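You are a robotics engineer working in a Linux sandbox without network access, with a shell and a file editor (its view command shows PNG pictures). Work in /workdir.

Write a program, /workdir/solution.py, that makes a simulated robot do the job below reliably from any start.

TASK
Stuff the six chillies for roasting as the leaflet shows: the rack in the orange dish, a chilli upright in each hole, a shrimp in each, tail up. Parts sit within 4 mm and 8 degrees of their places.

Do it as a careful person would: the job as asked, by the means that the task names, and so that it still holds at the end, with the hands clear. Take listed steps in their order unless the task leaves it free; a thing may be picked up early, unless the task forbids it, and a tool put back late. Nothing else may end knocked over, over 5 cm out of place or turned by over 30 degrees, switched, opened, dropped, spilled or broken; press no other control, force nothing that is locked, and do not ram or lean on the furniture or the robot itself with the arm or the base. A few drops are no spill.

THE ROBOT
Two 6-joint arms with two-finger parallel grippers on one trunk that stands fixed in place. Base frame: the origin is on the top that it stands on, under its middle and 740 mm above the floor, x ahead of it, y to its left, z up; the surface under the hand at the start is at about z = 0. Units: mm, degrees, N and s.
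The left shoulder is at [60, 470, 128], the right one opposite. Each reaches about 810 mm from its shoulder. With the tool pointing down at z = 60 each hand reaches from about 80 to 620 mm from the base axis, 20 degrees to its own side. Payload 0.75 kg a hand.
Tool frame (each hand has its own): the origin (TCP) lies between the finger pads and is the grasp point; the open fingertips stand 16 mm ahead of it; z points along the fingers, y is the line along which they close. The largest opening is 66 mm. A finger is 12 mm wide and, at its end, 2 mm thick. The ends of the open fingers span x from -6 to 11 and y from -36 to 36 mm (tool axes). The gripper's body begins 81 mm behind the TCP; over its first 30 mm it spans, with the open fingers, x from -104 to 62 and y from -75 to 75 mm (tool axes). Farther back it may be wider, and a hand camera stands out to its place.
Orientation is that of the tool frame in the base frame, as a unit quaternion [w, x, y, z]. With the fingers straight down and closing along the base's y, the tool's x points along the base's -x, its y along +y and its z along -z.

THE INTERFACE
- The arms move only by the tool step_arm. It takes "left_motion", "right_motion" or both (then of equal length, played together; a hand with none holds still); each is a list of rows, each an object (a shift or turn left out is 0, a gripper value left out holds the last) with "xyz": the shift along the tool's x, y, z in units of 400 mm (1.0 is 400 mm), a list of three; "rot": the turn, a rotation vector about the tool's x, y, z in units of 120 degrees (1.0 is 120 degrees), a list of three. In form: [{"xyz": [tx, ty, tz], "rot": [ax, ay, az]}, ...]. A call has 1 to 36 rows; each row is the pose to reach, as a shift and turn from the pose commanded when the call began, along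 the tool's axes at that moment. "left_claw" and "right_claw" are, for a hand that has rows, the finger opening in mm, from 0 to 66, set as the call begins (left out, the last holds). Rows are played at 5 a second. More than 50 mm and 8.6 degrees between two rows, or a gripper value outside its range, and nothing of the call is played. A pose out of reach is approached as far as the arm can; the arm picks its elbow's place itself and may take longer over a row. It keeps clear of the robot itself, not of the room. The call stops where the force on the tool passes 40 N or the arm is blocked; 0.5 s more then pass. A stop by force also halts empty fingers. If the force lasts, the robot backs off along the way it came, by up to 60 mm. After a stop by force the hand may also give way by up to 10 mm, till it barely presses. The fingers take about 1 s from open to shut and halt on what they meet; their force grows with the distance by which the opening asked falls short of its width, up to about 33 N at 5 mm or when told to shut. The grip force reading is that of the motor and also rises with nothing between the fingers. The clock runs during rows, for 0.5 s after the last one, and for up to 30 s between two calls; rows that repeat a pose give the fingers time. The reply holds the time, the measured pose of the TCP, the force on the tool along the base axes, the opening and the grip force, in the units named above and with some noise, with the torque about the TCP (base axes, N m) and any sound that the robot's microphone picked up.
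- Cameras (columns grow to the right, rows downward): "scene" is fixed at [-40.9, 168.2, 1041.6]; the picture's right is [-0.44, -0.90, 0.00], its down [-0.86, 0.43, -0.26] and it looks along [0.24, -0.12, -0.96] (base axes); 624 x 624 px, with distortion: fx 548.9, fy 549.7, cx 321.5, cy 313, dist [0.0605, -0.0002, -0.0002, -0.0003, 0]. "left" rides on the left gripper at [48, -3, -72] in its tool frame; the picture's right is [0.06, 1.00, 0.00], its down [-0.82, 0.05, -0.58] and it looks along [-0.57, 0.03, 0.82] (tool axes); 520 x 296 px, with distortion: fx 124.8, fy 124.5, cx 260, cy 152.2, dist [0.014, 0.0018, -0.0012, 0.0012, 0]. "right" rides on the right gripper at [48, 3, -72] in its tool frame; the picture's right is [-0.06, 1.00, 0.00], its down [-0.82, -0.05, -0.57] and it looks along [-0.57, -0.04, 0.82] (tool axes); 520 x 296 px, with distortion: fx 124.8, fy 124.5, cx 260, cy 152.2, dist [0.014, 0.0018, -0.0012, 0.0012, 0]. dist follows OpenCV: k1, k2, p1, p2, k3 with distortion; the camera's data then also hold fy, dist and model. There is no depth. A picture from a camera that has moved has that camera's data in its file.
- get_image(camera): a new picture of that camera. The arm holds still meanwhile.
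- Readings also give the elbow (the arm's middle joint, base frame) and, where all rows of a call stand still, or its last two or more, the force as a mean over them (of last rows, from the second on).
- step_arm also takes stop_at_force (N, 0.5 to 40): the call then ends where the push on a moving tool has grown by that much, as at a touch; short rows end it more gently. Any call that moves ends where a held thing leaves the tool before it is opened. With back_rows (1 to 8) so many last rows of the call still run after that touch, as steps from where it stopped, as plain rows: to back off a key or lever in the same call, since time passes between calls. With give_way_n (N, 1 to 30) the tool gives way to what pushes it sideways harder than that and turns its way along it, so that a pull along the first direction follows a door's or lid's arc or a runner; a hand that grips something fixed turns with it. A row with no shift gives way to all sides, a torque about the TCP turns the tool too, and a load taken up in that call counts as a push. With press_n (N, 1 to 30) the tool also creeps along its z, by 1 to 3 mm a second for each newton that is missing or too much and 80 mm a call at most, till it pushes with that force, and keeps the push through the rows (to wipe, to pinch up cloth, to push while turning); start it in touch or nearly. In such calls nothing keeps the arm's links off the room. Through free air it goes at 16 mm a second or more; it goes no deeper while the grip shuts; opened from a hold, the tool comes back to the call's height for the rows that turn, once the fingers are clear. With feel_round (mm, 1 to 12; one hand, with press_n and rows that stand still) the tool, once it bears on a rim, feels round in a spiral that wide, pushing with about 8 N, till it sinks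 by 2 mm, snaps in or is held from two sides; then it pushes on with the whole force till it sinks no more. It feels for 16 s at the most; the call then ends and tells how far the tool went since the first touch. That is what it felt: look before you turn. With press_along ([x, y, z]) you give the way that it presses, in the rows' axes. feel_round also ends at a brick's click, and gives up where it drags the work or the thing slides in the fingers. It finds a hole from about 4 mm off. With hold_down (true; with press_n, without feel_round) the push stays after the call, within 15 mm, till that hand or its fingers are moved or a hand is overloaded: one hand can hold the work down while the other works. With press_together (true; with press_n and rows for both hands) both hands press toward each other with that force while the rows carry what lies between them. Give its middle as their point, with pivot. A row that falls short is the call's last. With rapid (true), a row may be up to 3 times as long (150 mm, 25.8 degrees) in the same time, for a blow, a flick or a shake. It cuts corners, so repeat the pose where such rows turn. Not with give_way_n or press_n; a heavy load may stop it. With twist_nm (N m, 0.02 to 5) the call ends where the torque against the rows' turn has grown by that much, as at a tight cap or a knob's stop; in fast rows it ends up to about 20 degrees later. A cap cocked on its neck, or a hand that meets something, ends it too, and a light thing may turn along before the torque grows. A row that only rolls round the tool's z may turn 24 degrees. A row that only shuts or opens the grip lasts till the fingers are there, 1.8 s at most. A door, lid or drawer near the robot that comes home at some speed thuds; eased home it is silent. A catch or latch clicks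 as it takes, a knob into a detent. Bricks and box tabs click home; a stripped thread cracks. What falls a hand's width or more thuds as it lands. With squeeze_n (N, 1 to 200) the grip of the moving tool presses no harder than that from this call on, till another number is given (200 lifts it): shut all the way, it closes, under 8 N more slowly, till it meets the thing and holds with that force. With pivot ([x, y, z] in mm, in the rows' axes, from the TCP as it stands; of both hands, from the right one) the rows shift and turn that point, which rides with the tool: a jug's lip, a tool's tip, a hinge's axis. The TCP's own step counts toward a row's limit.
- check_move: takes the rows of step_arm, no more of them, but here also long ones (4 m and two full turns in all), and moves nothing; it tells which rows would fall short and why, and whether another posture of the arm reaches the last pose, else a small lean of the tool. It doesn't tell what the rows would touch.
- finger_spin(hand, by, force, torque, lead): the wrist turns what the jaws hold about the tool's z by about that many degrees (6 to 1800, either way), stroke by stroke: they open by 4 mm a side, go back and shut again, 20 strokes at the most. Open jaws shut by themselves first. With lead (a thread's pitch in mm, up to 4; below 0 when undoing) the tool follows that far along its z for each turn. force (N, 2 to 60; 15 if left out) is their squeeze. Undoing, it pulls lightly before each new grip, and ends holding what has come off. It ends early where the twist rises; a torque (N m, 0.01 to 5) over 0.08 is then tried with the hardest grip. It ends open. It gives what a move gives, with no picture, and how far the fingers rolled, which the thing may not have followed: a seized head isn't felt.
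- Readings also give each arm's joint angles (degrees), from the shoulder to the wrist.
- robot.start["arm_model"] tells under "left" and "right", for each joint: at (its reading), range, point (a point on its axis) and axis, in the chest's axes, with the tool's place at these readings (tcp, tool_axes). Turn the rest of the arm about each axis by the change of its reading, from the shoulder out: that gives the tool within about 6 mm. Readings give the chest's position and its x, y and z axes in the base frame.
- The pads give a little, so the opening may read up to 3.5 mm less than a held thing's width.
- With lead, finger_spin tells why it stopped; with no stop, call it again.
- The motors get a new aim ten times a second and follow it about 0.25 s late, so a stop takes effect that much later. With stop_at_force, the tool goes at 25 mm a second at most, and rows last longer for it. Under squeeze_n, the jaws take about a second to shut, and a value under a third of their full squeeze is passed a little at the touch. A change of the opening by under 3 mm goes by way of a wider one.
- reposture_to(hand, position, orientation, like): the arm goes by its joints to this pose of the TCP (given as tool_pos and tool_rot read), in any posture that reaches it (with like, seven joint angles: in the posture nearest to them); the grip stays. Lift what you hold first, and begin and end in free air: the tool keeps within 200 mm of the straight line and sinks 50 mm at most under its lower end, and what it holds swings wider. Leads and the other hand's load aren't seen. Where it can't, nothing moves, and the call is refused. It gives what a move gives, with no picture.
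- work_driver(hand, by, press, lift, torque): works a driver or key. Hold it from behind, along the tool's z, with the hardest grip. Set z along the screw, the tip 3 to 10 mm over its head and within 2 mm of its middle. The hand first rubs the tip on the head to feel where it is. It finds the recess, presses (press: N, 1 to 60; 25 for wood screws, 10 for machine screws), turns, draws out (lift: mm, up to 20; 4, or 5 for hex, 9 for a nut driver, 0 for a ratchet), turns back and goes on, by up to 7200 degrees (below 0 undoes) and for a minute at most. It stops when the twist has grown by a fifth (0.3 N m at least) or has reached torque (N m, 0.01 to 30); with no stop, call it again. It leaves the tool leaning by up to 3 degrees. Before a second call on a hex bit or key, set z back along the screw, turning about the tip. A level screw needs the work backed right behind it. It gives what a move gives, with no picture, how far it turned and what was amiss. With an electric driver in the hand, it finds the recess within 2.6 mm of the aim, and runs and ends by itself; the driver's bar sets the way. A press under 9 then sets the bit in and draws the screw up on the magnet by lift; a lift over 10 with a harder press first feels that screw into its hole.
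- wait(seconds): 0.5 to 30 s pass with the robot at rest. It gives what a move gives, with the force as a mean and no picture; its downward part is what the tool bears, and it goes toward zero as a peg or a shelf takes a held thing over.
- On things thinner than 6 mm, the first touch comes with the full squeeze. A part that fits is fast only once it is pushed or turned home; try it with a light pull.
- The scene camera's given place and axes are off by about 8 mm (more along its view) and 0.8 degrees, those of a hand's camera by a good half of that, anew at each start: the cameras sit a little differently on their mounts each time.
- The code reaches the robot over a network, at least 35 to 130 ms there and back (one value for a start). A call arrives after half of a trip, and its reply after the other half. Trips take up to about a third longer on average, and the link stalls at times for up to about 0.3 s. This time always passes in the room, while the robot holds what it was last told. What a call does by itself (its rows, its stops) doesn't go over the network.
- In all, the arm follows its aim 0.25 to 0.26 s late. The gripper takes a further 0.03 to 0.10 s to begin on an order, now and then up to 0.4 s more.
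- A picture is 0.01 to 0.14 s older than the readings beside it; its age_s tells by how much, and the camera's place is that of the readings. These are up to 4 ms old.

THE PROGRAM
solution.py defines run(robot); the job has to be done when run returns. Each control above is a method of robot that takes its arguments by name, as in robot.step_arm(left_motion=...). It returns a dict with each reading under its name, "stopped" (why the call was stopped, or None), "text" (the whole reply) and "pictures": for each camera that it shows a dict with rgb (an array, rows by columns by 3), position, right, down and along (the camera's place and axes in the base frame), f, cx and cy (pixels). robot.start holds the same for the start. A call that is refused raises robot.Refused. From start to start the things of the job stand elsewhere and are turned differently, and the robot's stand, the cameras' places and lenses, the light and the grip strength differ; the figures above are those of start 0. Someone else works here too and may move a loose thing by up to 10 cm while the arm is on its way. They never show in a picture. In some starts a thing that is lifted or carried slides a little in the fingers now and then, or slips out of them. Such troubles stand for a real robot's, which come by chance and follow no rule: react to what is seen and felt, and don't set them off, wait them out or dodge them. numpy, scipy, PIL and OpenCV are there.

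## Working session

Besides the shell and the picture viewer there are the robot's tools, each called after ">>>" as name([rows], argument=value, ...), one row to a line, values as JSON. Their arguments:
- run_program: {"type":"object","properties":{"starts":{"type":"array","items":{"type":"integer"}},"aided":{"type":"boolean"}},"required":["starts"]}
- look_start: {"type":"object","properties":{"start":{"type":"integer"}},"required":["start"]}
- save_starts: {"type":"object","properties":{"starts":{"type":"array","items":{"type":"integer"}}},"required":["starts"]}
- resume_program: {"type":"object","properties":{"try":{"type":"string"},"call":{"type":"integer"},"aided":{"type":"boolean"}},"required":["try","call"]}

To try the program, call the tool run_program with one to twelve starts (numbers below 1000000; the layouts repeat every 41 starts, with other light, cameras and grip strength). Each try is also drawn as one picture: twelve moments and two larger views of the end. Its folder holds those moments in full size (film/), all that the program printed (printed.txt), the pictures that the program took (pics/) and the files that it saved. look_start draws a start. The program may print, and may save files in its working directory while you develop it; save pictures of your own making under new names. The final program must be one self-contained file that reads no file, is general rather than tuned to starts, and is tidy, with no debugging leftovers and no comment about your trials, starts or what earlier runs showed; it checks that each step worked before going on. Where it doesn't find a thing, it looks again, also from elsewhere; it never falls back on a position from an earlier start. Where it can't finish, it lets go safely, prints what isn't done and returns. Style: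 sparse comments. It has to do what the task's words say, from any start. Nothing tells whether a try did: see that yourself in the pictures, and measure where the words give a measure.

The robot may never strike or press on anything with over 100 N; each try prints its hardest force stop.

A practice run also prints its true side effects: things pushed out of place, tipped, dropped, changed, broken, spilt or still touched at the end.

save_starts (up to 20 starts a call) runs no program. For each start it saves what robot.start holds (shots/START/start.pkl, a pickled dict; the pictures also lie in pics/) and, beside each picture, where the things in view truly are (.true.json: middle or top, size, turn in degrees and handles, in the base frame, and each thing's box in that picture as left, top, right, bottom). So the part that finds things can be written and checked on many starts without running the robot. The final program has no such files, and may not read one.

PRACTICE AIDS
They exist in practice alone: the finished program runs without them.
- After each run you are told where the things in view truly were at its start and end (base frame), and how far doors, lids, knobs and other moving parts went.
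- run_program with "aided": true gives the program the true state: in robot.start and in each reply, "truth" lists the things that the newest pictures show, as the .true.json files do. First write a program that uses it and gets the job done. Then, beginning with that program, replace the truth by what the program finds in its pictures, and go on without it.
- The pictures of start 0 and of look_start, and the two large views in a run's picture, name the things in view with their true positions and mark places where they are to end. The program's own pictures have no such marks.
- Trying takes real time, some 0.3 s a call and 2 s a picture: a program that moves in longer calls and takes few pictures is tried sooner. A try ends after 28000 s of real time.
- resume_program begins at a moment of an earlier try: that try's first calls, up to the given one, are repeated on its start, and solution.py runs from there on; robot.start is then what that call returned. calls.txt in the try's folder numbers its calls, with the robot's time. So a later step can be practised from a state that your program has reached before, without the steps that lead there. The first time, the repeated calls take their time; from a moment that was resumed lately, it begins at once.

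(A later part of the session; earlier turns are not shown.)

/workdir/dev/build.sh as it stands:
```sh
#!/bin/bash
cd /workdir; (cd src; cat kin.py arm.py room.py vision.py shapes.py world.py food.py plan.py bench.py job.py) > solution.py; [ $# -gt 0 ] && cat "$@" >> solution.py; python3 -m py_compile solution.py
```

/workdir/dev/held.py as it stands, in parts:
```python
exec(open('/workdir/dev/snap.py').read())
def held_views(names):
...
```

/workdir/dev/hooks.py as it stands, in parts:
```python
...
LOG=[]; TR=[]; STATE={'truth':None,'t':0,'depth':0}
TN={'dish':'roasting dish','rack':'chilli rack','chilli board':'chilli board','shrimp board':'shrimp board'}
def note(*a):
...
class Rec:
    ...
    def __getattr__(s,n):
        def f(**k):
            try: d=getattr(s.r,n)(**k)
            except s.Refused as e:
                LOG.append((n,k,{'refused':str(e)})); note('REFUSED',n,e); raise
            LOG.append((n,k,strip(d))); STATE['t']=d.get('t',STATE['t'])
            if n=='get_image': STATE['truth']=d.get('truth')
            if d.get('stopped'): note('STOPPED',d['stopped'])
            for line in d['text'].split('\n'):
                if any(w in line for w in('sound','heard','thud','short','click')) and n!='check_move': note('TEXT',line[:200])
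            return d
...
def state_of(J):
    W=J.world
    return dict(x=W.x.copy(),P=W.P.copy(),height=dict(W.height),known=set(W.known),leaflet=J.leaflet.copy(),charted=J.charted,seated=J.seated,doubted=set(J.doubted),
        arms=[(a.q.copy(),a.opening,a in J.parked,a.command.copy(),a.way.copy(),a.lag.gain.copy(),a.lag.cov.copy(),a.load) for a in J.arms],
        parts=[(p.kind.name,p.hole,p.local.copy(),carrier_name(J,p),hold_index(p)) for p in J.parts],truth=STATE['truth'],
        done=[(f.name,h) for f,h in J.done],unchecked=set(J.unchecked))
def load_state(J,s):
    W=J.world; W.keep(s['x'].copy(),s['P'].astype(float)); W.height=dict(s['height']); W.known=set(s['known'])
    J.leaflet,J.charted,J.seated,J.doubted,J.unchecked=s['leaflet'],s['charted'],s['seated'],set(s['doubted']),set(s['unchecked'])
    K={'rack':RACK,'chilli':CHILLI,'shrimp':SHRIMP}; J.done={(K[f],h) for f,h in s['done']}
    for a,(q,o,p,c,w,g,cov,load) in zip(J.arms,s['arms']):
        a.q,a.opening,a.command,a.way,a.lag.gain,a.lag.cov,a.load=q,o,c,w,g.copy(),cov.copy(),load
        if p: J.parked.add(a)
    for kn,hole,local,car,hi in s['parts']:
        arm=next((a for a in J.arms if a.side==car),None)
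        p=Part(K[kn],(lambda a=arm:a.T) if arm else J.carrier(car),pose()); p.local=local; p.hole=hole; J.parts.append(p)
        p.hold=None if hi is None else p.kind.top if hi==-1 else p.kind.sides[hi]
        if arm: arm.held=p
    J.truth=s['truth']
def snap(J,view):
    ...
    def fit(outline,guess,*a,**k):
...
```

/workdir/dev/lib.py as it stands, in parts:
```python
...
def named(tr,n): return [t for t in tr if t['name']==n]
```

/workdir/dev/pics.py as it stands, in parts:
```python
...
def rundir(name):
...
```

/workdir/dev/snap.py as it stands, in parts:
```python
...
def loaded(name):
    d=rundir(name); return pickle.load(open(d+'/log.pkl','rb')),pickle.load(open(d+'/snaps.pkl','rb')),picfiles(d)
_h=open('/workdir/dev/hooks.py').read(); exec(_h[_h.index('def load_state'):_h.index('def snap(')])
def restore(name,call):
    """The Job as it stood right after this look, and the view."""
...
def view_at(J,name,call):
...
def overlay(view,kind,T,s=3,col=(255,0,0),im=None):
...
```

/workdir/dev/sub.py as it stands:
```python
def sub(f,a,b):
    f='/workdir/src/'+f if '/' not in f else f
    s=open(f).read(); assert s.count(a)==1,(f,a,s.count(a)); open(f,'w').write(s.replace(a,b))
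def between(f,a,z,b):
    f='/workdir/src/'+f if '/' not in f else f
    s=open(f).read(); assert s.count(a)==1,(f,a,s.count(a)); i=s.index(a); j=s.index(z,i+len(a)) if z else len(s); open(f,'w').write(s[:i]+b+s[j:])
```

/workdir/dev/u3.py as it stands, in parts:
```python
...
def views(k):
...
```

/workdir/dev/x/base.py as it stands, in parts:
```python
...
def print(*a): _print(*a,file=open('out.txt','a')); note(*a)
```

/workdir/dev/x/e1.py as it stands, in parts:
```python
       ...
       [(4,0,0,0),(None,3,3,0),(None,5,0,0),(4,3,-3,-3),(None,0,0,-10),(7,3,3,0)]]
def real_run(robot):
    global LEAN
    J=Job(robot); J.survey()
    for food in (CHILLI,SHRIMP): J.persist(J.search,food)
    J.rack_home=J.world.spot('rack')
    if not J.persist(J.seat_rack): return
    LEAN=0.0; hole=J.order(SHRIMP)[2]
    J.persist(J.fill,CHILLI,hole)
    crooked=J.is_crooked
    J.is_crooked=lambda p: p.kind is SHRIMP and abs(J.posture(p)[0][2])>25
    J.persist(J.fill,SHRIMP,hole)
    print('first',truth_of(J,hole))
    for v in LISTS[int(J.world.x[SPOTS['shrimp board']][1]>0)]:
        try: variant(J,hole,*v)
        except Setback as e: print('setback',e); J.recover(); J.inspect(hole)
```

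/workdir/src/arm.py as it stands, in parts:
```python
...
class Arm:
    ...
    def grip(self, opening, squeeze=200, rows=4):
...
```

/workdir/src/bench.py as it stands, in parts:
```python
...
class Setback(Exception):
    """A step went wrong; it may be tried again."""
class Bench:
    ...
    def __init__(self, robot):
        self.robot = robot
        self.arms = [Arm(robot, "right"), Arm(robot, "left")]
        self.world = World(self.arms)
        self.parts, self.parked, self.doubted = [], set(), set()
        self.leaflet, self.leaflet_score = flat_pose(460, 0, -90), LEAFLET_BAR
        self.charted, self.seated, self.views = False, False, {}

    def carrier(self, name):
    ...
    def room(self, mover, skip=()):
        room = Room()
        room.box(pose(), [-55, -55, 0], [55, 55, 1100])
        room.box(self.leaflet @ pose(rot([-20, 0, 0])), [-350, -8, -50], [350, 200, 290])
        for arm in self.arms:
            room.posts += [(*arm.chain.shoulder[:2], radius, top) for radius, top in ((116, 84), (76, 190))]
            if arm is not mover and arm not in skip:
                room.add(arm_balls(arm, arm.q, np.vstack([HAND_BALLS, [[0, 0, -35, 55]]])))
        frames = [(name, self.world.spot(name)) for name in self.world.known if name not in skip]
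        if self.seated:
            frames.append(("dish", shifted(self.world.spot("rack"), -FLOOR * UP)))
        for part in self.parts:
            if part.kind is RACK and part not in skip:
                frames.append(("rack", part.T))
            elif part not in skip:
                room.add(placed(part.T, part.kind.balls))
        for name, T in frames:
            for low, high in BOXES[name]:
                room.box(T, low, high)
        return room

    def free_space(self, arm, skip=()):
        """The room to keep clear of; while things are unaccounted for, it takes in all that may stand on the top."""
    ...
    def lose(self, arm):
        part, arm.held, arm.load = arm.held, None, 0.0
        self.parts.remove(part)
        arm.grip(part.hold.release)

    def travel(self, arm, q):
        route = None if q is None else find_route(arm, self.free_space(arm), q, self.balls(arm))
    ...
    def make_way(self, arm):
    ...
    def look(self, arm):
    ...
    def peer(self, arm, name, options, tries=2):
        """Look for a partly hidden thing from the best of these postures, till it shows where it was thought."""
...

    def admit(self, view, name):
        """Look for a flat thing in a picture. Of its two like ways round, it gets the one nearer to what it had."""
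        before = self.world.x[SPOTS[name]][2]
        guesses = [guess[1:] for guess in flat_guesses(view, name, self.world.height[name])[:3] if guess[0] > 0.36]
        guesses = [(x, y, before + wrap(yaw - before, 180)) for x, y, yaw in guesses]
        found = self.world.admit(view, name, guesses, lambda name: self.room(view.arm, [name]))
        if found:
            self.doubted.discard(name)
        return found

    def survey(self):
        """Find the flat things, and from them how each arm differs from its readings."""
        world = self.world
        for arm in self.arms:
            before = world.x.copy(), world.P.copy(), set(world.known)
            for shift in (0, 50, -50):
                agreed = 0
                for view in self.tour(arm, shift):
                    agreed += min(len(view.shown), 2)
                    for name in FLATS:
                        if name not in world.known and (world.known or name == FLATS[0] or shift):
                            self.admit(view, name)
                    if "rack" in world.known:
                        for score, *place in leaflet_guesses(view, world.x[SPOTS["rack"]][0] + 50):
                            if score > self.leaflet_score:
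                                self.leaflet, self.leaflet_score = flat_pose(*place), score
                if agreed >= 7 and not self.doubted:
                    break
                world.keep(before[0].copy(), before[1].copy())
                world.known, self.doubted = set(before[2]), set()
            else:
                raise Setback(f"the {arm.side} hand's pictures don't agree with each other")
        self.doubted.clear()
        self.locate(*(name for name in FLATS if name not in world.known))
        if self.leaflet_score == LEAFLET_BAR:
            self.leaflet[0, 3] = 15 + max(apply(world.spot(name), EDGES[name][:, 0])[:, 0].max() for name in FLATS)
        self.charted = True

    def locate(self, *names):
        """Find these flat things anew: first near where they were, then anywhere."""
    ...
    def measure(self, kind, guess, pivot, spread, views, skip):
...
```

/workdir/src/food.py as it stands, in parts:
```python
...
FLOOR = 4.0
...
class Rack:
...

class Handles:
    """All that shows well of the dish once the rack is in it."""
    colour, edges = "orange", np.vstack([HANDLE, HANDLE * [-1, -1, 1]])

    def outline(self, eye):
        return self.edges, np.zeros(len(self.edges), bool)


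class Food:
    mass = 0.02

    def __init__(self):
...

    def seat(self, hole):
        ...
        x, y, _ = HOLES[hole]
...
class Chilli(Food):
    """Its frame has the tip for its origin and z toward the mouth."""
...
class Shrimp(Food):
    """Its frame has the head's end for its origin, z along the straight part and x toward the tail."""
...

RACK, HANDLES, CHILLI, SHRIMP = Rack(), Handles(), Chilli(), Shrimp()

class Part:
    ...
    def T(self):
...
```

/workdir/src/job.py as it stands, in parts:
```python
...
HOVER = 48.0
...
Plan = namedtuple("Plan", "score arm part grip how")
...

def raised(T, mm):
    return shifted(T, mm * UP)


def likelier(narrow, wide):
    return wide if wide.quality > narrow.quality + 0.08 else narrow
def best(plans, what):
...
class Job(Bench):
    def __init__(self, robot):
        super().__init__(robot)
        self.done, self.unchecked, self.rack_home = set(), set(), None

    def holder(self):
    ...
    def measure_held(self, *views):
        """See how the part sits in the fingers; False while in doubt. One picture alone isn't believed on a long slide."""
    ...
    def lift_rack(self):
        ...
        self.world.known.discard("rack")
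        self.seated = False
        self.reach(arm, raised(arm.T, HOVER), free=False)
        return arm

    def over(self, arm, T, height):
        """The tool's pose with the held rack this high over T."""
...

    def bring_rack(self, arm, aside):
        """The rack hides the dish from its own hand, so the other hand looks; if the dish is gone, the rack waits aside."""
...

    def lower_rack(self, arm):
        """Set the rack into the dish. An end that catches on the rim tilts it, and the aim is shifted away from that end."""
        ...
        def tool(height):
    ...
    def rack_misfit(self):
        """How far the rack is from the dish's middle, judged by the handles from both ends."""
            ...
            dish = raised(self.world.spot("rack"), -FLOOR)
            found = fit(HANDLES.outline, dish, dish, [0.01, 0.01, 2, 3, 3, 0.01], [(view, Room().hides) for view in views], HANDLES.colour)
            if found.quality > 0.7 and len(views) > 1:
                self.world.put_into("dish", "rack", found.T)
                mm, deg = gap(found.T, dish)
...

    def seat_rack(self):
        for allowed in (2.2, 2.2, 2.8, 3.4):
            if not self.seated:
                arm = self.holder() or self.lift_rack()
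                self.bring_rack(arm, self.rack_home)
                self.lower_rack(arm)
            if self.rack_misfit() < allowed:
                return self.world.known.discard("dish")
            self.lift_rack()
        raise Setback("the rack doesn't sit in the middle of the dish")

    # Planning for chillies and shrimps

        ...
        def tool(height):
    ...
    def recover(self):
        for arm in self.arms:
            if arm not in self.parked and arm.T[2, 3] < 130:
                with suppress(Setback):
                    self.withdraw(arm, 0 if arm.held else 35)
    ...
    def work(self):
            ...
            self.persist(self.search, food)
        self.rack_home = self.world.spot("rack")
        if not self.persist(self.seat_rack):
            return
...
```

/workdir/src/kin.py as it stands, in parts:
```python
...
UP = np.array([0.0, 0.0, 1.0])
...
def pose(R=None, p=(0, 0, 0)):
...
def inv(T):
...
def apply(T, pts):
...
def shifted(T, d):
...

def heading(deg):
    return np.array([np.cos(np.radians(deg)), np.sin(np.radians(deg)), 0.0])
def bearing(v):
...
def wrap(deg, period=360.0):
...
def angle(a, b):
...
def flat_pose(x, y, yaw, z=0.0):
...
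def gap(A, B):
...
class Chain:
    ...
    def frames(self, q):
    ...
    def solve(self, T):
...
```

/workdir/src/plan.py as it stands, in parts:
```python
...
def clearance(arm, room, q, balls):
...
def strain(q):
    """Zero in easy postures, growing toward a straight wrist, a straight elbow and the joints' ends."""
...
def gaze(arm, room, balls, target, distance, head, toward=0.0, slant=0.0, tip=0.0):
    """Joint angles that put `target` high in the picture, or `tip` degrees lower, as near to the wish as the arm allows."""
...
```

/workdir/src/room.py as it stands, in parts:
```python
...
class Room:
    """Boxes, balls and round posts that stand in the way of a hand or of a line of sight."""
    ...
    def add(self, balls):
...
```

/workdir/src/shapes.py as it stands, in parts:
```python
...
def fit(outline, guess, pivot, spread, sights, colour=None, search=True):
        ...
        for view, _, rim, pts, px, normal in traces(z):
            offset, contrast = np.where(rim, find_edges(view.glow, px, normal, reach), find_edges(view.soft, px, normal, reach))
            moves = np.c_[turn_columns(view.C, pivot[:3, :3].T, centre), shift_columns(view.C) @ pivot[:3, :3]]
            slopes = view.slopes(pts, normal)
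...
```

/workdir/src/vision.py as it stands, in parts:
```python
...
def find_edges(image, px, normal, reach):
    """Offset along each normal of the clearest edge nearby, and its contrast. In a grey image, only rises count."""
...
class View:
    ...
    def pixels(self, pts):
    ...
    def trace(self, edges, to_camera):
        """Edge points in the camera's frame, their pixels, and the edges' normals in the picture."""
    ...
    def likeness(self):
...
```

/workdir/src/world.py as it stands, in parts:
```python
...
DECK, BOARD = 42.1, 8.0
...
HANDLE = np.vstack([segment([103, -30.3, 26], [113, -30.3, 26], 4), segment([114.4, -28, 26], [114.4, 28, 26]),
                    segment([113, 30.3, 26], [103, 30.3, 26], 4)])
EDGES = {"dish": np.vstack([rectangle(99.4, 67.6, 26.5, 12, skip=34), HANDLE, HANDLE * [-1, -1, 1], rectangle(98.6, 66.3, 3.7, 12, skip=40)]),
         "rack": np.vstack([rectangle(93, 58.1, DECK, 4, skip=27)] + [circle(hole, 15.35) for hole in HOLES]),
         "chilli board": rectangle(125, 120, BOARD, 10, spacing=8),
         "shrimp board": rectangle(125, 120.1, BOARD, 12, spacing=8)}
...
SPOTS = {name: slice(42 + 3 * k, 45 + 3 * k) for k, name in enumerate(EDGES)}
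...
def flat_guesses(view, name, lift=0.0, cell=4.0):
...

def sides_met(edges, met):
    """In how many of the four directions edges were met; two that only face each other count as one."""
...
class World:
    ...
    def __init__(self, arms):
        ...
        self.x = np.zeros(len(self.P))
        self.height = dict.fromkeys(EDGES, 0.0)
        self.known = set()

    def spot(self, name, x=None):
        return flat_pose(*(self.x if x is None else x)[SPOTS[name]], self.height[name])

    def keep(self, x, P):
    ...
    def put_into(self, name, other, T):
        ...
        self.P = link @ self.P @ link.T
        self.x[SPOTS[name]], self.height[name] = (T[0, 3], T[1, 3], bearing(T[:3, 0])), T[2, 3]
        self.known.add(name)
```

```bash
cd /workdir; grep -n "height" src/*.py | grep -v "^src/job" | cut -c1-170; cat > /tmp/ed.py <<'E'
exec(open('/workdir/dev/sub.py').read())
sub('world.py','''        self.height = dict.fromkeys(EDGES, 0.0)
''','''        self.stance = dict.fromkeys(EDGES, pose())
''')
sub('world.py','''        return flat_pose(*(self.x if x is None else x)[SPOTS[name]], self.height[name])
''','''        return flat_pose(*(self.x if x is None else x)[SPOTS[name]]) @ self.stance[name]
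''')
sub('world.py','''        self.x[SPOTS[name]], self.height[name] = (T[0, 3], T[1, 3], bearing(T[:3, 0])), T[2, 3]
''','''        self.x[SPOTS[name]], self.stance[name] = split(T)
''')
sub('world.py','''def sides_met(''','''def split(T):
    """A pose as a place on the top (x, y, yaw) and a stance there (height and tilt)."""
    place = T[0, 3], T[1, 3], bearing(T[:3, 0])
    return place, inv(flat_pose(*place)) @ T


def sides_met(''')
between('bench.py','    def admit(self, view, name):','    def survey(self):','''    def admit(self, view, name):
        """Look for a flat thing in a picture. Of its two like ways round, it gets the one nearer to what it had."""
        world, before = self.world, self.world.x[SPOTS[name]][2]

        def guesses(lift):
            return [(x, y, before + wrap(yaw - before, 180)) for score, x, y, yaw in flat_guesses(view, name, lift)[:3] if score > 0.36]

        places = guesses(world.stance[name][2, 3])
        if name == "rack" and self.fallen:
            # It may have come down on the dish's rim or on a board's edge.
            starts = [flat_pose(*place, lift) for lift in (0, 13, 26) for place in guesses(lift)]
            fits = [self.measure(RACK, T, raised(T, DECK), [8, 5, 3, 5, 5, 6], [view], [name]) for T in starts]
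            fits = [found for found in fits if found.quality > 0.7 and found.count > 90]
            if not fits:
                return False
            place, world.stance[name] = split(max(fits, key=lambda found: found.quality).T)
            places = [place]
            if max(gap(world.stance[name], pose())) < 2.5:
                world.stance[name] = pose()
        found = world.admit(view, name, places, lambda name: self.room(view.arm, [name]))
        if found:
            self.doubted.discard(name)
        return found

''')
sub('bench.py','''        self.charted, self.seated, self.views = False, False, {}
''','''        self.charted, self.seated, self.fallen, self.views = False, False, False, {}
''')
sub('bench.py','''        self.parts.remove(part)
        arm.grip(part.hold.release)
''','''        self.parts.remove(part)
        self.fallen = part.kind is RACK
        arm.grip(part.hold.release)
''')
sub('job.py','''def raised(T, mm):
    return shifted(T, mm * UP)


''','')
sub('kin.py','''def heading(deg):''','''def raised(T, mm):
    return shifted(T, mm * UP)


def heading(deg):''')
between('food.py','class Handles:','class Food:','''class Handle:
    """The nearer of the dish's two handles: all that shows well of it once the rack is in."""
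    colour = "orange"

    @staticmethod
    def outline(eye):
        return HANDLE * [np.sign(eye[0]), np.sign(eye[0]), 1], np.zeros(len(HANDLE), bool)


''')
sub('food.py','RACK, HANDLES, CHILLI, SHRIMP = Rack(), Handles(), Chilli(), Shrimp()','RACK, CHILLI, SHRIMP = Rack(), Chilli(), Shrimp()')
sub('job.py','''            found = fit(HANDLES.outline, dish, dish, [0.01, 0.01, 2, 3, 3, 0.01], [(view, Room().hides) for view in views], HANDLES.colour)
            if found.quality > 0.7 and len(views) > 1:
''','''            found = self.measure(Handle, dish, dish, [0.01, 0.01, 2, 3, 3, 0.01], views, ["dish"])
            if found.quality > 0.6 and len(views) > 1:
''')
sub('bench.py','''        if self.seated:
            frames.append''','''        if self.seated and "dish" not in skip:
            frames.append''')
sub('job.py','''        self.seated = False
''','''        self.seated = self.fallen = False
''')
between('job.py','    def bring_rack(','    def lower_rack','''    def bring_rack(self, arm):
        """Hold the rack over the dish. It hides the dish from its own hand, so the other hand looks."""
        other = self.other(arm)
        self.measure_held(self.look(arm))
        for _ in range(4):
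            if "dish" not in self.world.known - self.doubted:
                before = self.world.spot("dish")
                self.hold_aside(arm, before[:3, 3])
                self.locate("dish")
                unmoved = gap(before, self.world.spot("dish"))[0] < 5
            else:
                unmoved = False
            dish = self.world.spot("dish")
            self.make_way(arm)
            self.travel(arm, arm.solve(self.over(arm, dish, FLOOR + HOVER), 1.0))
            room, away = self.free_space(other), bearing(dish[:3, 3] - other.chain.shoulder)
            around = (gaze(other, room, self.balls(other), dish[:3, 3], distance, away + turn + 180, away + turn, slant, 15)
                      for distance, turn, slant in product((230, 290), (-45, -20, 0, 20, 45), (40, 55)))
            if unmoved or self.peer(other, "dish", around, 3):
                return self.make_way(arm)
            self.doubted.add("dish")
        raise Setback("the dish doesn't stay in its place")

    def hold_aside(self, arm, spot):
        self.make_way(arm)
        room, balls, plans = self.free_space(arm), self.balls(arm), []
        for way, far in product(range(0, 360, 30), (130, 180)):
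            q = arm.solve(pose(arm.T[:3, :3], spot * [1, 1, 0] + far * heading(way) + (DECK + HOVER + 15) * UP))
            if q is not None and clearance(arm, room, q, balls) > 15:
                seen = np.linalg.norm(arm.tool(q)[:3, 3] - self.other(arm).chain.shoulder)
                plans.append(Plan(far / 10 + seen / 30 - strain(q), arm, None, None, q))
        self.travel(arm, best(plans, "hold the rack aside").how)

''')
between('job.py','    def seat_rack(self):','    # Planning for chillies','''    def seat_rack(self):
        for allowed in (2.2, 2.2, 2.8, 3.4):
            if not self.seated or self.rack_misfit() > allowed:
                arm = self.holder() or self.lift_rack()
                self.bring_rack(arm)
                self.lower_rack(arm)
            else:
                return self.world.known.discard("dish")
        raise Setback("the rack doesn't sit in the middle of the dish")

''')
sub('job.py','''        self.rack_home = self.world.spot("rack")
''','')
sub('job.py','self.done, self.unchecked, self.rack_home = set(), set(), None','self.done, self.unchecked = set(), set()')
sub('job.py','''            if arm not in self.parked and arm.T[2, 3] < 130:
''','''            if clearance(arm, self.room(arm, [arm.held]), arm.q, self.balls(arm)) < 12 or arm.held is None and arm.T[2, 3] < 100:
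''')
sub('/workdir/dev/hooks.py','height=dict(W.height)','stance=dict(W.stance),fallen=J.fallen')
sub('/workdir/dev/hooks.py',"W.height=dict(s['height'])","W.stance=dict(s['stance']) if 'stance' in s else {n:pose(None,[0,0,h]) for n,h in s['height'].items()}; J.fallen=s.get('fallen',False)")
sub('/workdir/dev/x/e1.py',"    J.rack_home=J.world.spot('rack')\n","")
E
python3 /tmp/ed.py; cat > /tmp/a.py <<'E'
exec(open('/workdir/dev/snap.py').read())
for call in (410,412,414,416,418,420,422,424,426,430):
    J,v=restore('023_3',call); J.fallen=True; t=time.time(); r=J.admit(v,'rack'); T=J.world.spot('rack')
    tr=named(J.truth,'chilli rack')
    print(call,r,apply(T,[0,0,35]),round(angle(T[:3,2],UP),1),round(bearing(T[:3,0])),tr and (tr[0]['centre'],tr[0]['tilt']),round(time.time()-t,1))
J,v=restore('023_2',51); J.world.known.discard('rack'); J.fallen=True; print(J.admit(v,'rack'),J.world.spot('rack'))
for s in (3,47,52,2,5,49):
    name=f'023_{s}'; tr=open(rundir(name)+'/trace.txt').read().split('\n'); S=loaded(name)[1]
    for l in [l for l in tr if 'misfit' in l][:3]:
        c=int(l.split()[0]); calls=sorted(k for k in S if k<=c)[-6:]
        J,v=restore(name,calls[-1]); views=[view_at(J,name,k) for k in calls]; dish=raised(J.world.spot('rack'),-FLOOR)
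        o=[]
        for vs in (views[:2],views[2:4],views[4:]):
            f=J.measure(Handle,dish,dish,[0.01,0.01,2,3,3,0.01],vs,['dish']); o.append(f'n{f.count} q{f.quality:.2f} {(dish-f.T)[:2,3]}')
        bad=shifted(dish,[25,20,0]); f=J.measure(Handle,bad,bad,[0.01,0.01,2,3,3,0.01],views[:2],['dish'])
        print(s,*o,l[l.index('true'):][:16],f'wrong q{f.quality:.2f}')
E
export OMP_NUM_THREADS=1; python3 /tmp/a.py
```

```text
src/bench.py:173:        guesses = [guess[1:] for guess in flat_guesses(view, name, self.world.height[name])[:3] if guess[0] > 0.36]
src/bench.py:239:        for name, height in (("rack", DECK), ("dish", FLOOR), ("chilli board", BOARD), ("shrimp board", BOARD)):
src/bench.py:242:                return name, T[2, 3] + height
src/food.py:53:        turn, height = self.rests[rest]
src/food.py:55:        return pose(R, [x, y, ground + height] - R @ self.middle)
src/world.py:65:        self.height = dict.fromkeys(EDGES, 0.0)
src/world.py:69:        return flat_pose(*(self.x if x is None else x)[SPOTS[name]], self.height[name])
src/world.py:231:        self.x[SPOTS[name]], self.height[name] = (T[0, 3], T[1, 3], bearing(T[:3, 0])), T[2, 3]
410 True [278.57  69.23  48.98] 6.0 -106 ([274.0, 69.0, 50.0], 7) 1.1
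412 True [278.6   69.75  49.43] 6.3 -105 ([274.0, 69.0, 50.0], 7) 1.0
414 True [278.18  69.07  50.58] 7.2 -106 ([274.0, 69.0, 50.0], 7) 0.9
416 True [278.49  68.9   49.05] 6.8 -105 ([274.0, 69.0, 50.0], 7) 1.1
418 True [278.41  68.78  50.14] 6.6 -105 ([274.0, 69.0, 50.0], 7) 1.1
420 False [277.7   71.08  39.  ] 0.0 -104 ([274.0, 69.0, 50.0], 7) 0.7
422 False [277.7   71.09  39.  ] 0.0 -104 ([274.0, 69.0, 50.0], 7) 0.7
424 True [279.67  69.88  48.82] 6.5 -105 ([274.0, 69.0, 50.0], 7) 1.0
426 True [278.57  68.87  49.97] 6.5 -105 ([274.0, 69.0, 50.0], 7) 0.7
430 True [278.84  68.86  50.22] 6.6 -105 ([274.0, 69.0, 50.0], 7) 0.7
True [[  0.15  -0.99   0.   439.47]
 [  0.99   0.15   0.   -30.46]
 [  0.     0.     1.     0.  ]
 [  0.     0.     0.     1.  ]]
3 n13 q0.70 [-1.45 -2.46] n13 q0.52 [-1.11 -3.25] n13 q0.90 [-1.08 -2.22] true [-1. -2.] n wrong q0.00
3 n13 q0.69 [-0.42 -2.54] n13 q0.59 [-1.34 -2.8 ] n13 q0.83 [-0.25 -2.66] true [ 0. -2.] n wrong q0.00
3 n13 q0.70 [-0.08 -1.53] n13 q0.58 [-1.52 -1.33] n13 q0.83 [-0.19 -1.39] true [0. 0.] n52 wrong q0.00
47 n13 q0.48 [-1.22 -3.18] n13 q0.62 [-0.43 -4.81] n13 q1.01 [-0.42 -2.86] true [-2. -3.] n wrong q0.88
47 n13 q0.54 [-1.  -2.3] n13 q0.49 [ 0.49 -3.56] n13 q0.97 [ 0.52 -1.66] true [ 0. -2.] n wrong q0.85
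47 n13 q0.65 [-0.85 -1.87] n13 q0.59 [ 0.57 -2.45] n13 q0.96 [-0.84 -1.61] true [ 0. -1.] n wrong q0.76
52 n13 q0.73 [-0.06 -0.72] n19 q0.47 [-0.91 -1.15] n13 q0.86 [-0.07 -0.58] true [0. 1.] n52 wrong q0.00
2 n13 q0.71 [-0.39 -1.84] n22 q0.58 [-2.12 -2.45] n13 q0.82 [ 0.61 -0.84] true [-1. -1.] n wrong q0.68
5 n13 q0.75 [-1.29 -2.43] n13 q0.63 [-1.65 -2.63] n13 q0.88 [-1.67 -1.92] true [-1. -1.] n wrong q0.00
5 n13 q0.77 [-0.49 -2.01] n13 q0.65 [-1.07 -1.84] n13 q0.79 [-0.99 -0.98] true [ 0. -1.] n wrong q0.00
5 n13 q0.78 [-0.56 -1.07] n13 q0.68 [-0.94 -1.25] n13 q0.78 [-1.36 -0.19] true [0. 0.] n52 wrong q0.00
49 n13 q0.62 [-0.31  1.08] n13 q0.59 [ 1.22 -2.85] n13 q0.96 [-0.74  0.17] true [1. 3.] n52 wrong q0.68
```

```bash
cd /workdir; python3 - <<'E'
exec(open('/workdir/dev/sub.py').read())
sub('job.py','views, ["dish"])\n            if found.quality > 0.6 and len(views) > 1:','views, ["dish", *self.arms])\n            if found.quality > 0.6 and found.count > 20:')
E
sed -i "s/,\['dish'\])/,['dish',*J.arms])/g; s/wrong q{f.quality:.2f}/wrong n{f.count} q{f.quality:.2f}/; /^for call in (410/,/^J,v=restore('023_2'/d" /tmp/a.py;  export OMP_NUM_THREADS=1; python3 /tmp/a.py
```

```text
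3 n26 q0.67 [-1.51 -1.16] n26 q0.71 [-1.61 -0.46] n26 q0.60 [-1.18 -1.97] true [-1. -2.] n wrong n13 q0.00
3 n26 q0.67 [-0.02 -1.08] n26 q0.76 [-0.79 -0.28] n26 q0.60 [-0.75 -2.06] true [ 0. -2.] n wrong n13 q0.00
3 n26 q0.67 [-0.48  0.39] n26 q0.76 [-1.25  1.31] n26 q0.49 [ 0.19 -0.15] true [0. 0.] n52 wrong n13 q0.00
47 n26 q0.73 [-1.16 -2.54] n26 q0.68 [-0.68 -2.29] n26 q0.58 [-1.4  -2.71] true [-2. -3.] n wrong n23 q0.30
47 n26 q0.68 [-0.1  -1.28] n26 q0.61 [ 0.35 -0.94] n26 q0.54 [ 0.28 -1.56] true [ 0. -2.] n wrong n22 q0.35
47 n26 q0.68 [-0.33 -0.29] n26 q0.66 [0.14 0.17] n26 q0.50 [-0.18 -0.29] true [ 0. -1.] n wrong n23 q0.33
52 n26 q0.53 [-0.91  1.44] n26 q0.65 [-0.45  1.31] n26 q0.54 [-0.26  0.62] true [0. 1.] n52 wrong n13 q0.10
2 n26 q0.69 [-0.18 -0.43] n26 q0.59 [-0.43  0.16] n26 q0.56 [-1.16 -0.87] true [-1. -1.] n wrong n22 q0.33
5 n26 q0.58 [-0.14 -1.54] n26 q0.44 [-0.79 -1.22] n26 q0.51 [-1.24 -1.86] true [-1. -1.] n wrong n13 q0.00
5 n26 q0.47 [ 0.26 -0.89] n26 q0.48 [-0.69 -0.23] n26 q0.54 [-0.92 -0.41] true [ 0. -1.] n wrong n13 q0.00
5 n26 q0.58 [ 0.77 -0.23] n26 q0.61 [1.3  0.51] n26 q0.50 [-0.41  0.13] true [0. 0.] n52 wrong n13 q0.00
49 n26 q0.56 [-0.08  1.98] n26 q0.41 [0.74 0.84] n26 q0.59 [-0.18  1.35] true [1. 3.] n52 wrong n25 q0.33
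```

```bash
cd /workdir; export OMP_NUM_THREADS=1; sed -i "s/^for s in (3,47/Handle.colour=None\nfor s in (3,47/" /tmp/a.py; python3 /tmp/a.py; cat > /tmp/b.py <<'E'
exec(open('/workdir/dev/snap.py').read())
ims=[]
for name,c in (('023_5',145),('023_49',95)):
    S=loaded(name)[1]; calls=sorted(k for k in S if k<=c)[-6:]
    J,_=restore(name,calls[-1]); dish=raised(J.world.spot('rack'),-FLOOR)
    for k in calls[:2]:
        v=view_at(J,name,k); im=overlay(v,Handle,dish,4)
        e,_=Handle.outline(apply(inv(dish),v.C[:3,3])); c=(v.pixels(apply(dish,e[:,0])).mean(0)*4).astype(int); x0=np.clip(c[0]-300,0,2080-600); y0=np.clip(c[1]-170,0,1184-340)
        lk=cv2.resize(np.dstack([v.likeness['orange']*255]*3).astype('u1'),None,fx=4,fy=4)
        ims.append(np.hstack([im[y0:y0+340,x0:x0+600],lk[y0:y0+340,x0:x0+600]]))
cv2.imwrite('/tmp/p.png',np.vstack(ims))
E
python3 /tmp/b.py
```

```text
3 n26 q0.58 [-0.86 -1.42] n26 q0.73 [-1.56 -0.48] n26 q0.54 [-1.19 -1.93] true [-1. -2.] n wrong n13 q0.00
3 n26 q0.58 [-0.67 -0.88] n26 q0.81 [-0.79 -0.29] n26 q0.58 [-0.67 -2.04] true [ 0. -2.] n wrong n13 q0.00
3 n26 q0.62 [-0.54  0.4 ] n26 q0.73 [-1.1   1.28] n26 q0.42 [ 0.12 -0.15] true [0. 0.] n52 wrong n13 q0.00
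47 n26 q0.69 [-1.23 -2.57] n26 q0.58 [-0.74 -2.55] n26 q0.58 [-1.45 -2.68] true [-2. -3.] n wrong n18 q0.28
47 n26 q0.65 [-0.32 -1.25] n26 q0.62 [ 0.42 -0.98] n26 q0.46 [ 0.23 -1.56] true [ 0. -2.] n wrong n22 q0.41
47 n26 q0.62 [-0.22 -0.31] n26 q0.65 [0.09 0.14] n26 q0.46 [-0.25 -0.28] true [ 0. -1.] n wrong n18 q0.22
52 n26 q0.38 [-0.41  1.36] n26 q0.62 [0.33 1.19] n26 q0.46 [-0.41  0.75] true [0. 1.] n52 wrong n13 q0.15
2 n26 q0.65 [-0.18 -0.4 ] n26 q0.35 [-2.12 -1.99] n26 q0.54 [-0.37 -0.84] true [-1. -1.] n wrong n22 q0.41
5 n26 q0.35 [-0.7  -1.55] n26 q0.38 [-1.42 -1.84] n26 q0.46 [-1.21 -1.77] true [-1. -1.] n wrong n13 q0.00
5 n26 q0.38 [-0.07 -0.83] n26 q0.54 [-1.1  -1.23] n26 q0.42 [-0.6  -0.37] true [ 0. -1.] n wrong n13 q0.00
5 n26 q0.50 [0.43 0.13] n26 q0.58 [0.09 1.06] n26 q0.46 [-0.42  0.31] true [0. 0.] n52 wrong n13 q0.00
49 n26 q0.54 [-0.04  2.07] n26 q0.46 [0.76 0.16] n26 q0.62 [-0.96  1.36] true [1. 3.] n52 wrong n24 q0.42
```

View /tmp/p.png

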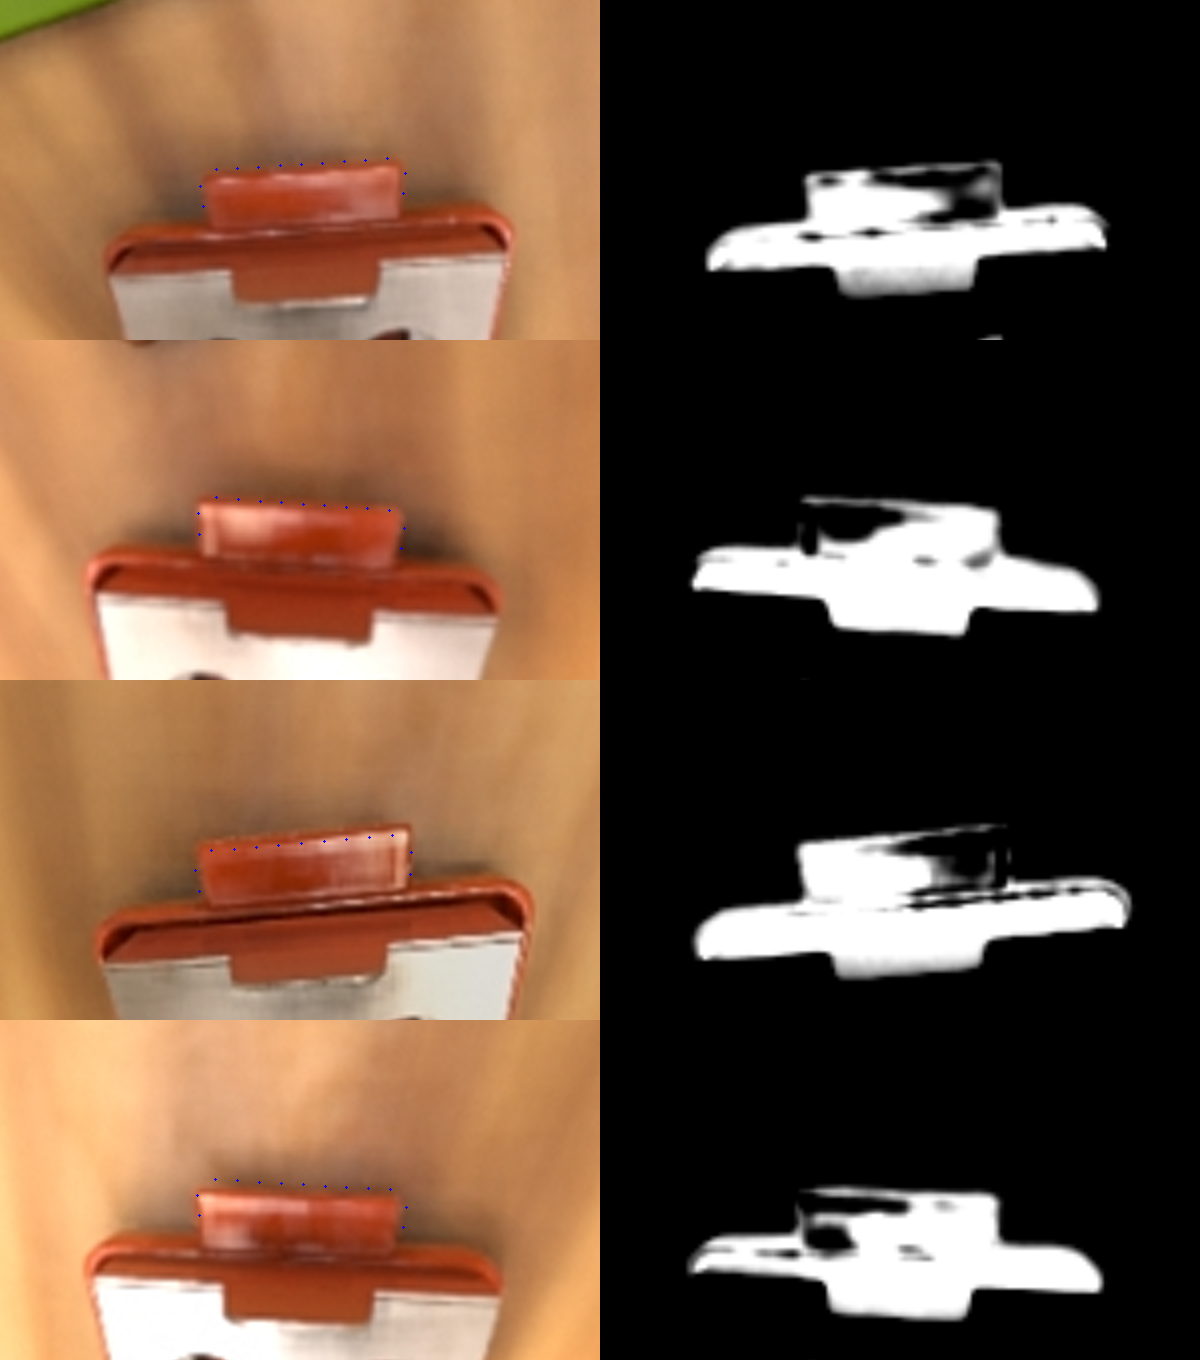

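```bash
cd /workdir; python3 - <<'E'
exec(open('/workdir/dev/sub.py').read())
sub('shapes.py','''            offset, contrast = np.where(rim, find_edges(view.glow, px, normal, reach), find_edges(view.soft, px, normal, reach))
''','''            grey = view.redness if colour == "orange" else view.glow
            offset, contrast = np.where(rim, find_edges(grey, px, normal, reach), find_edges(view.soft, px, normal, reach))
''')
sub('food.py','np.sign(eye[0]), 1], np.zeros(len(HANDLE), bool)','np.sign(eye[0]), 1], np.ones(len(HANDLE), bool)')
E
export OMP_NUM_THREADS=1; sed -i "/^Handle.colour=None/d" /tmp/a.py; python3 /tmp/a.py; echo; sed "s/^for s in (3,47/HANDLE=HANDLE*[[113.9\/114.4,29.6\/30.3,1],[1,1,1]]\nfor s in (3,47/" /tmp/a.py > /tmp/c.py; python3 /tmp/c.py
```

```text
3 n26 q0.85 [ 0.06 -1.53] n26 q0.73 [-0.55 -1.26] n26 q0.69 [ 0.43 -1.82] true [-1. -2.] n wrong n13 q0.00
3 n26 q0.81 [ 0.68 -1.16] n26 q0.85 [ 0.6  -1.17] n26 q0.69 [ 0.88 -1.4 ] true [ 0. -2.] n wrong n13 q0.00
3 n26 q0.81 [0.07 0.12] n26 q0.92 [0.12 0.5 ] n26 q0.65 [0.67 0.01] true [0. 0.] n52 wrong n13 q0.00
47 n26 q0.81 [-2.05 -2.69] n26 q0.88 [-1.57 -2.77] n26 q0.69 [-0.44 -2.93] true [-2. -3.] n wrong n18 q0.00
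47 n26 q0.77 [-0.59 -1.42] n26 q0.85 [-0.19 -1.58] n26 q0.69 [ 0.74 -1.77] true [ 0. -2.] n wrong n18 q0.00
47 n26 q0.77 [-1.02 -0.35] n26 q0.88 [-0.51 -0.36] n26 q0.62 [-0.06 -0.18] true [ 0. -1.] n wrong n18 q0.00
52 n26 q0.88 [0.55 0.69] n26 q0.96 [0.4  0.66] n26 q0.96 [0.38 0.64] true [0. 1.] n52 wrong n18 q0.00
2 n26 q0.88 [-0.86 -0.34] n26 q0.81 [-1.01 -0.43] n26 q0.85 [-1.29 -0.59] true [-1. -1.] n wrong n18 q0.00
5 n26 q0.73 [-0.59 -1.58] n26 q0.85 [-0.89 -1.11] n26 q0.92 [-0.18 -1.73] true [-1. -1.] n wrong n13 q0.00
5 n26 q0.88 [-0.19 -0.55] n26 q0.85 [-0.19 -0.49] n26 q0.88 [ 0.57 -0.88] true [ 0. -1.] n wrong n13 q0.00
5 n26 q0.73 [ 0.39 -0.25] n26 q0.77 [0.51 0.09] n26 q0.88 [ 0.94 -0.25] true [0. 0.] n52 wrong n13 q0.00
49 n26 q0.58 [0.44 2.35] n26 q0.77 [0.43 2.08] n26 q0.50 [0.47 1.86] true [1. 3.] n52 wrong n25 q0.16

3 n26 q0.46 [ 0.04 -0.69] n26 q0.50 [-1.9  -1.33] n26 q0.42 [ 0.08 -1.25] true [-1. -2.] n wrong n13 q0.00
3 n26 q0.50 [ 0.92 -0.51] n26 q0.54 [ 0.72 -0.64] n26 q0.42 [ 0.08 -0.63] true [ 0. -2.] n wrong n13 q0.00
3 n26 q0.46 [-0.83  1.38] n26 q0.50 [-0.05  0.25] n26 q0.42 [-0.06  0.7 ] true [0. 0.] n52 wrong n13 q0.00
47 n26 q0.46 [-0.62 -2.05] n26 q0.54 [-1.53 -2.31] n26 q0.50 [-0.42 -2.35] true [-2. -3.] n wrong n18 q0.00
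47 n26 q0.58 [-0.96 -0.82] n26 q0.42 [-0.3  -1.03] n26 q0.50 [ 0.8  -1.16] true [ 0. -2.] n wrong n18 q0.00
47 n26 q0.50 [-1.57  0.12] n26 q0.73 [-0.58 -0.2 ] n26 q0.50 [0.1  0.37] true [ 0. -1.] n wrong n18 q0.00
52 n26 q0.50 [-0.83 -0.23] n26 q0.50 [-0.72  0.27] n26 q0.54 [-0.44  1.23] true [0. 1.] n52 wrong n13 q0.00
2 n26 q0.23 [-0.75 -0.18] n26 q0.50 [-0.97 -1.02] n26 q0.58 [-2.11 -0.19] true [-1. -1.] n wrong n18 q0.00
5 n26 q0.46 [-0.6  -0.35] n26 q0.50 [-1.81 -1.37] n26 q0.54 [ 0.41 -1.48] true [-1. -1.] n wrong n13 q0.00
5 n26 q0.50 [-0.09  0.43] n26 q0.50 [-1.16 -0.71] n26 q0.46 [ 1.4  -0.72] true [ 0. -1.] n wrong n13 q0.00
5 n26 q0.46 [-0.45 -0.64] n26 q0.50 [-0.57  0.1 ] n26 q0.50 [ 1.87 -0.16] true [0. 0.] n52 wrong n13 q0.00
49 n26 q0.42 [-0.5   2.96] n26 q0.31 [-0.8  1.4] n26 q0.46 [0.32 2.33] true [1. 3.] n52 wrong n23 q0.00
```

```bash
cd /workdir; python3 - <<'E'
exec(open('/workdir/dev/sub.py').read())
sub('job.py','if found.quality > 0.6 and found.count > 20:','if found.quality > 0.45 and found.count > 20:')
sub('/workdir/dev/hooks.py',"        def f(**k):\n","        def f(**k):\n            if len(LOG)>LIMIT: raise RuntimeError('call limit')\n")
sub('/workdir/dev/hooks.py',"LOG=[]; ","LIMIT=1400; LOG=[]; ")
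sub('/workdir/dev/x/e1.py',"def real_run","LIMIT=480\ndef real_run")
E
dev/build.sh dev/hooks.py dev/x/base.py dev/x/e1.py
```

```text
(no output)
```

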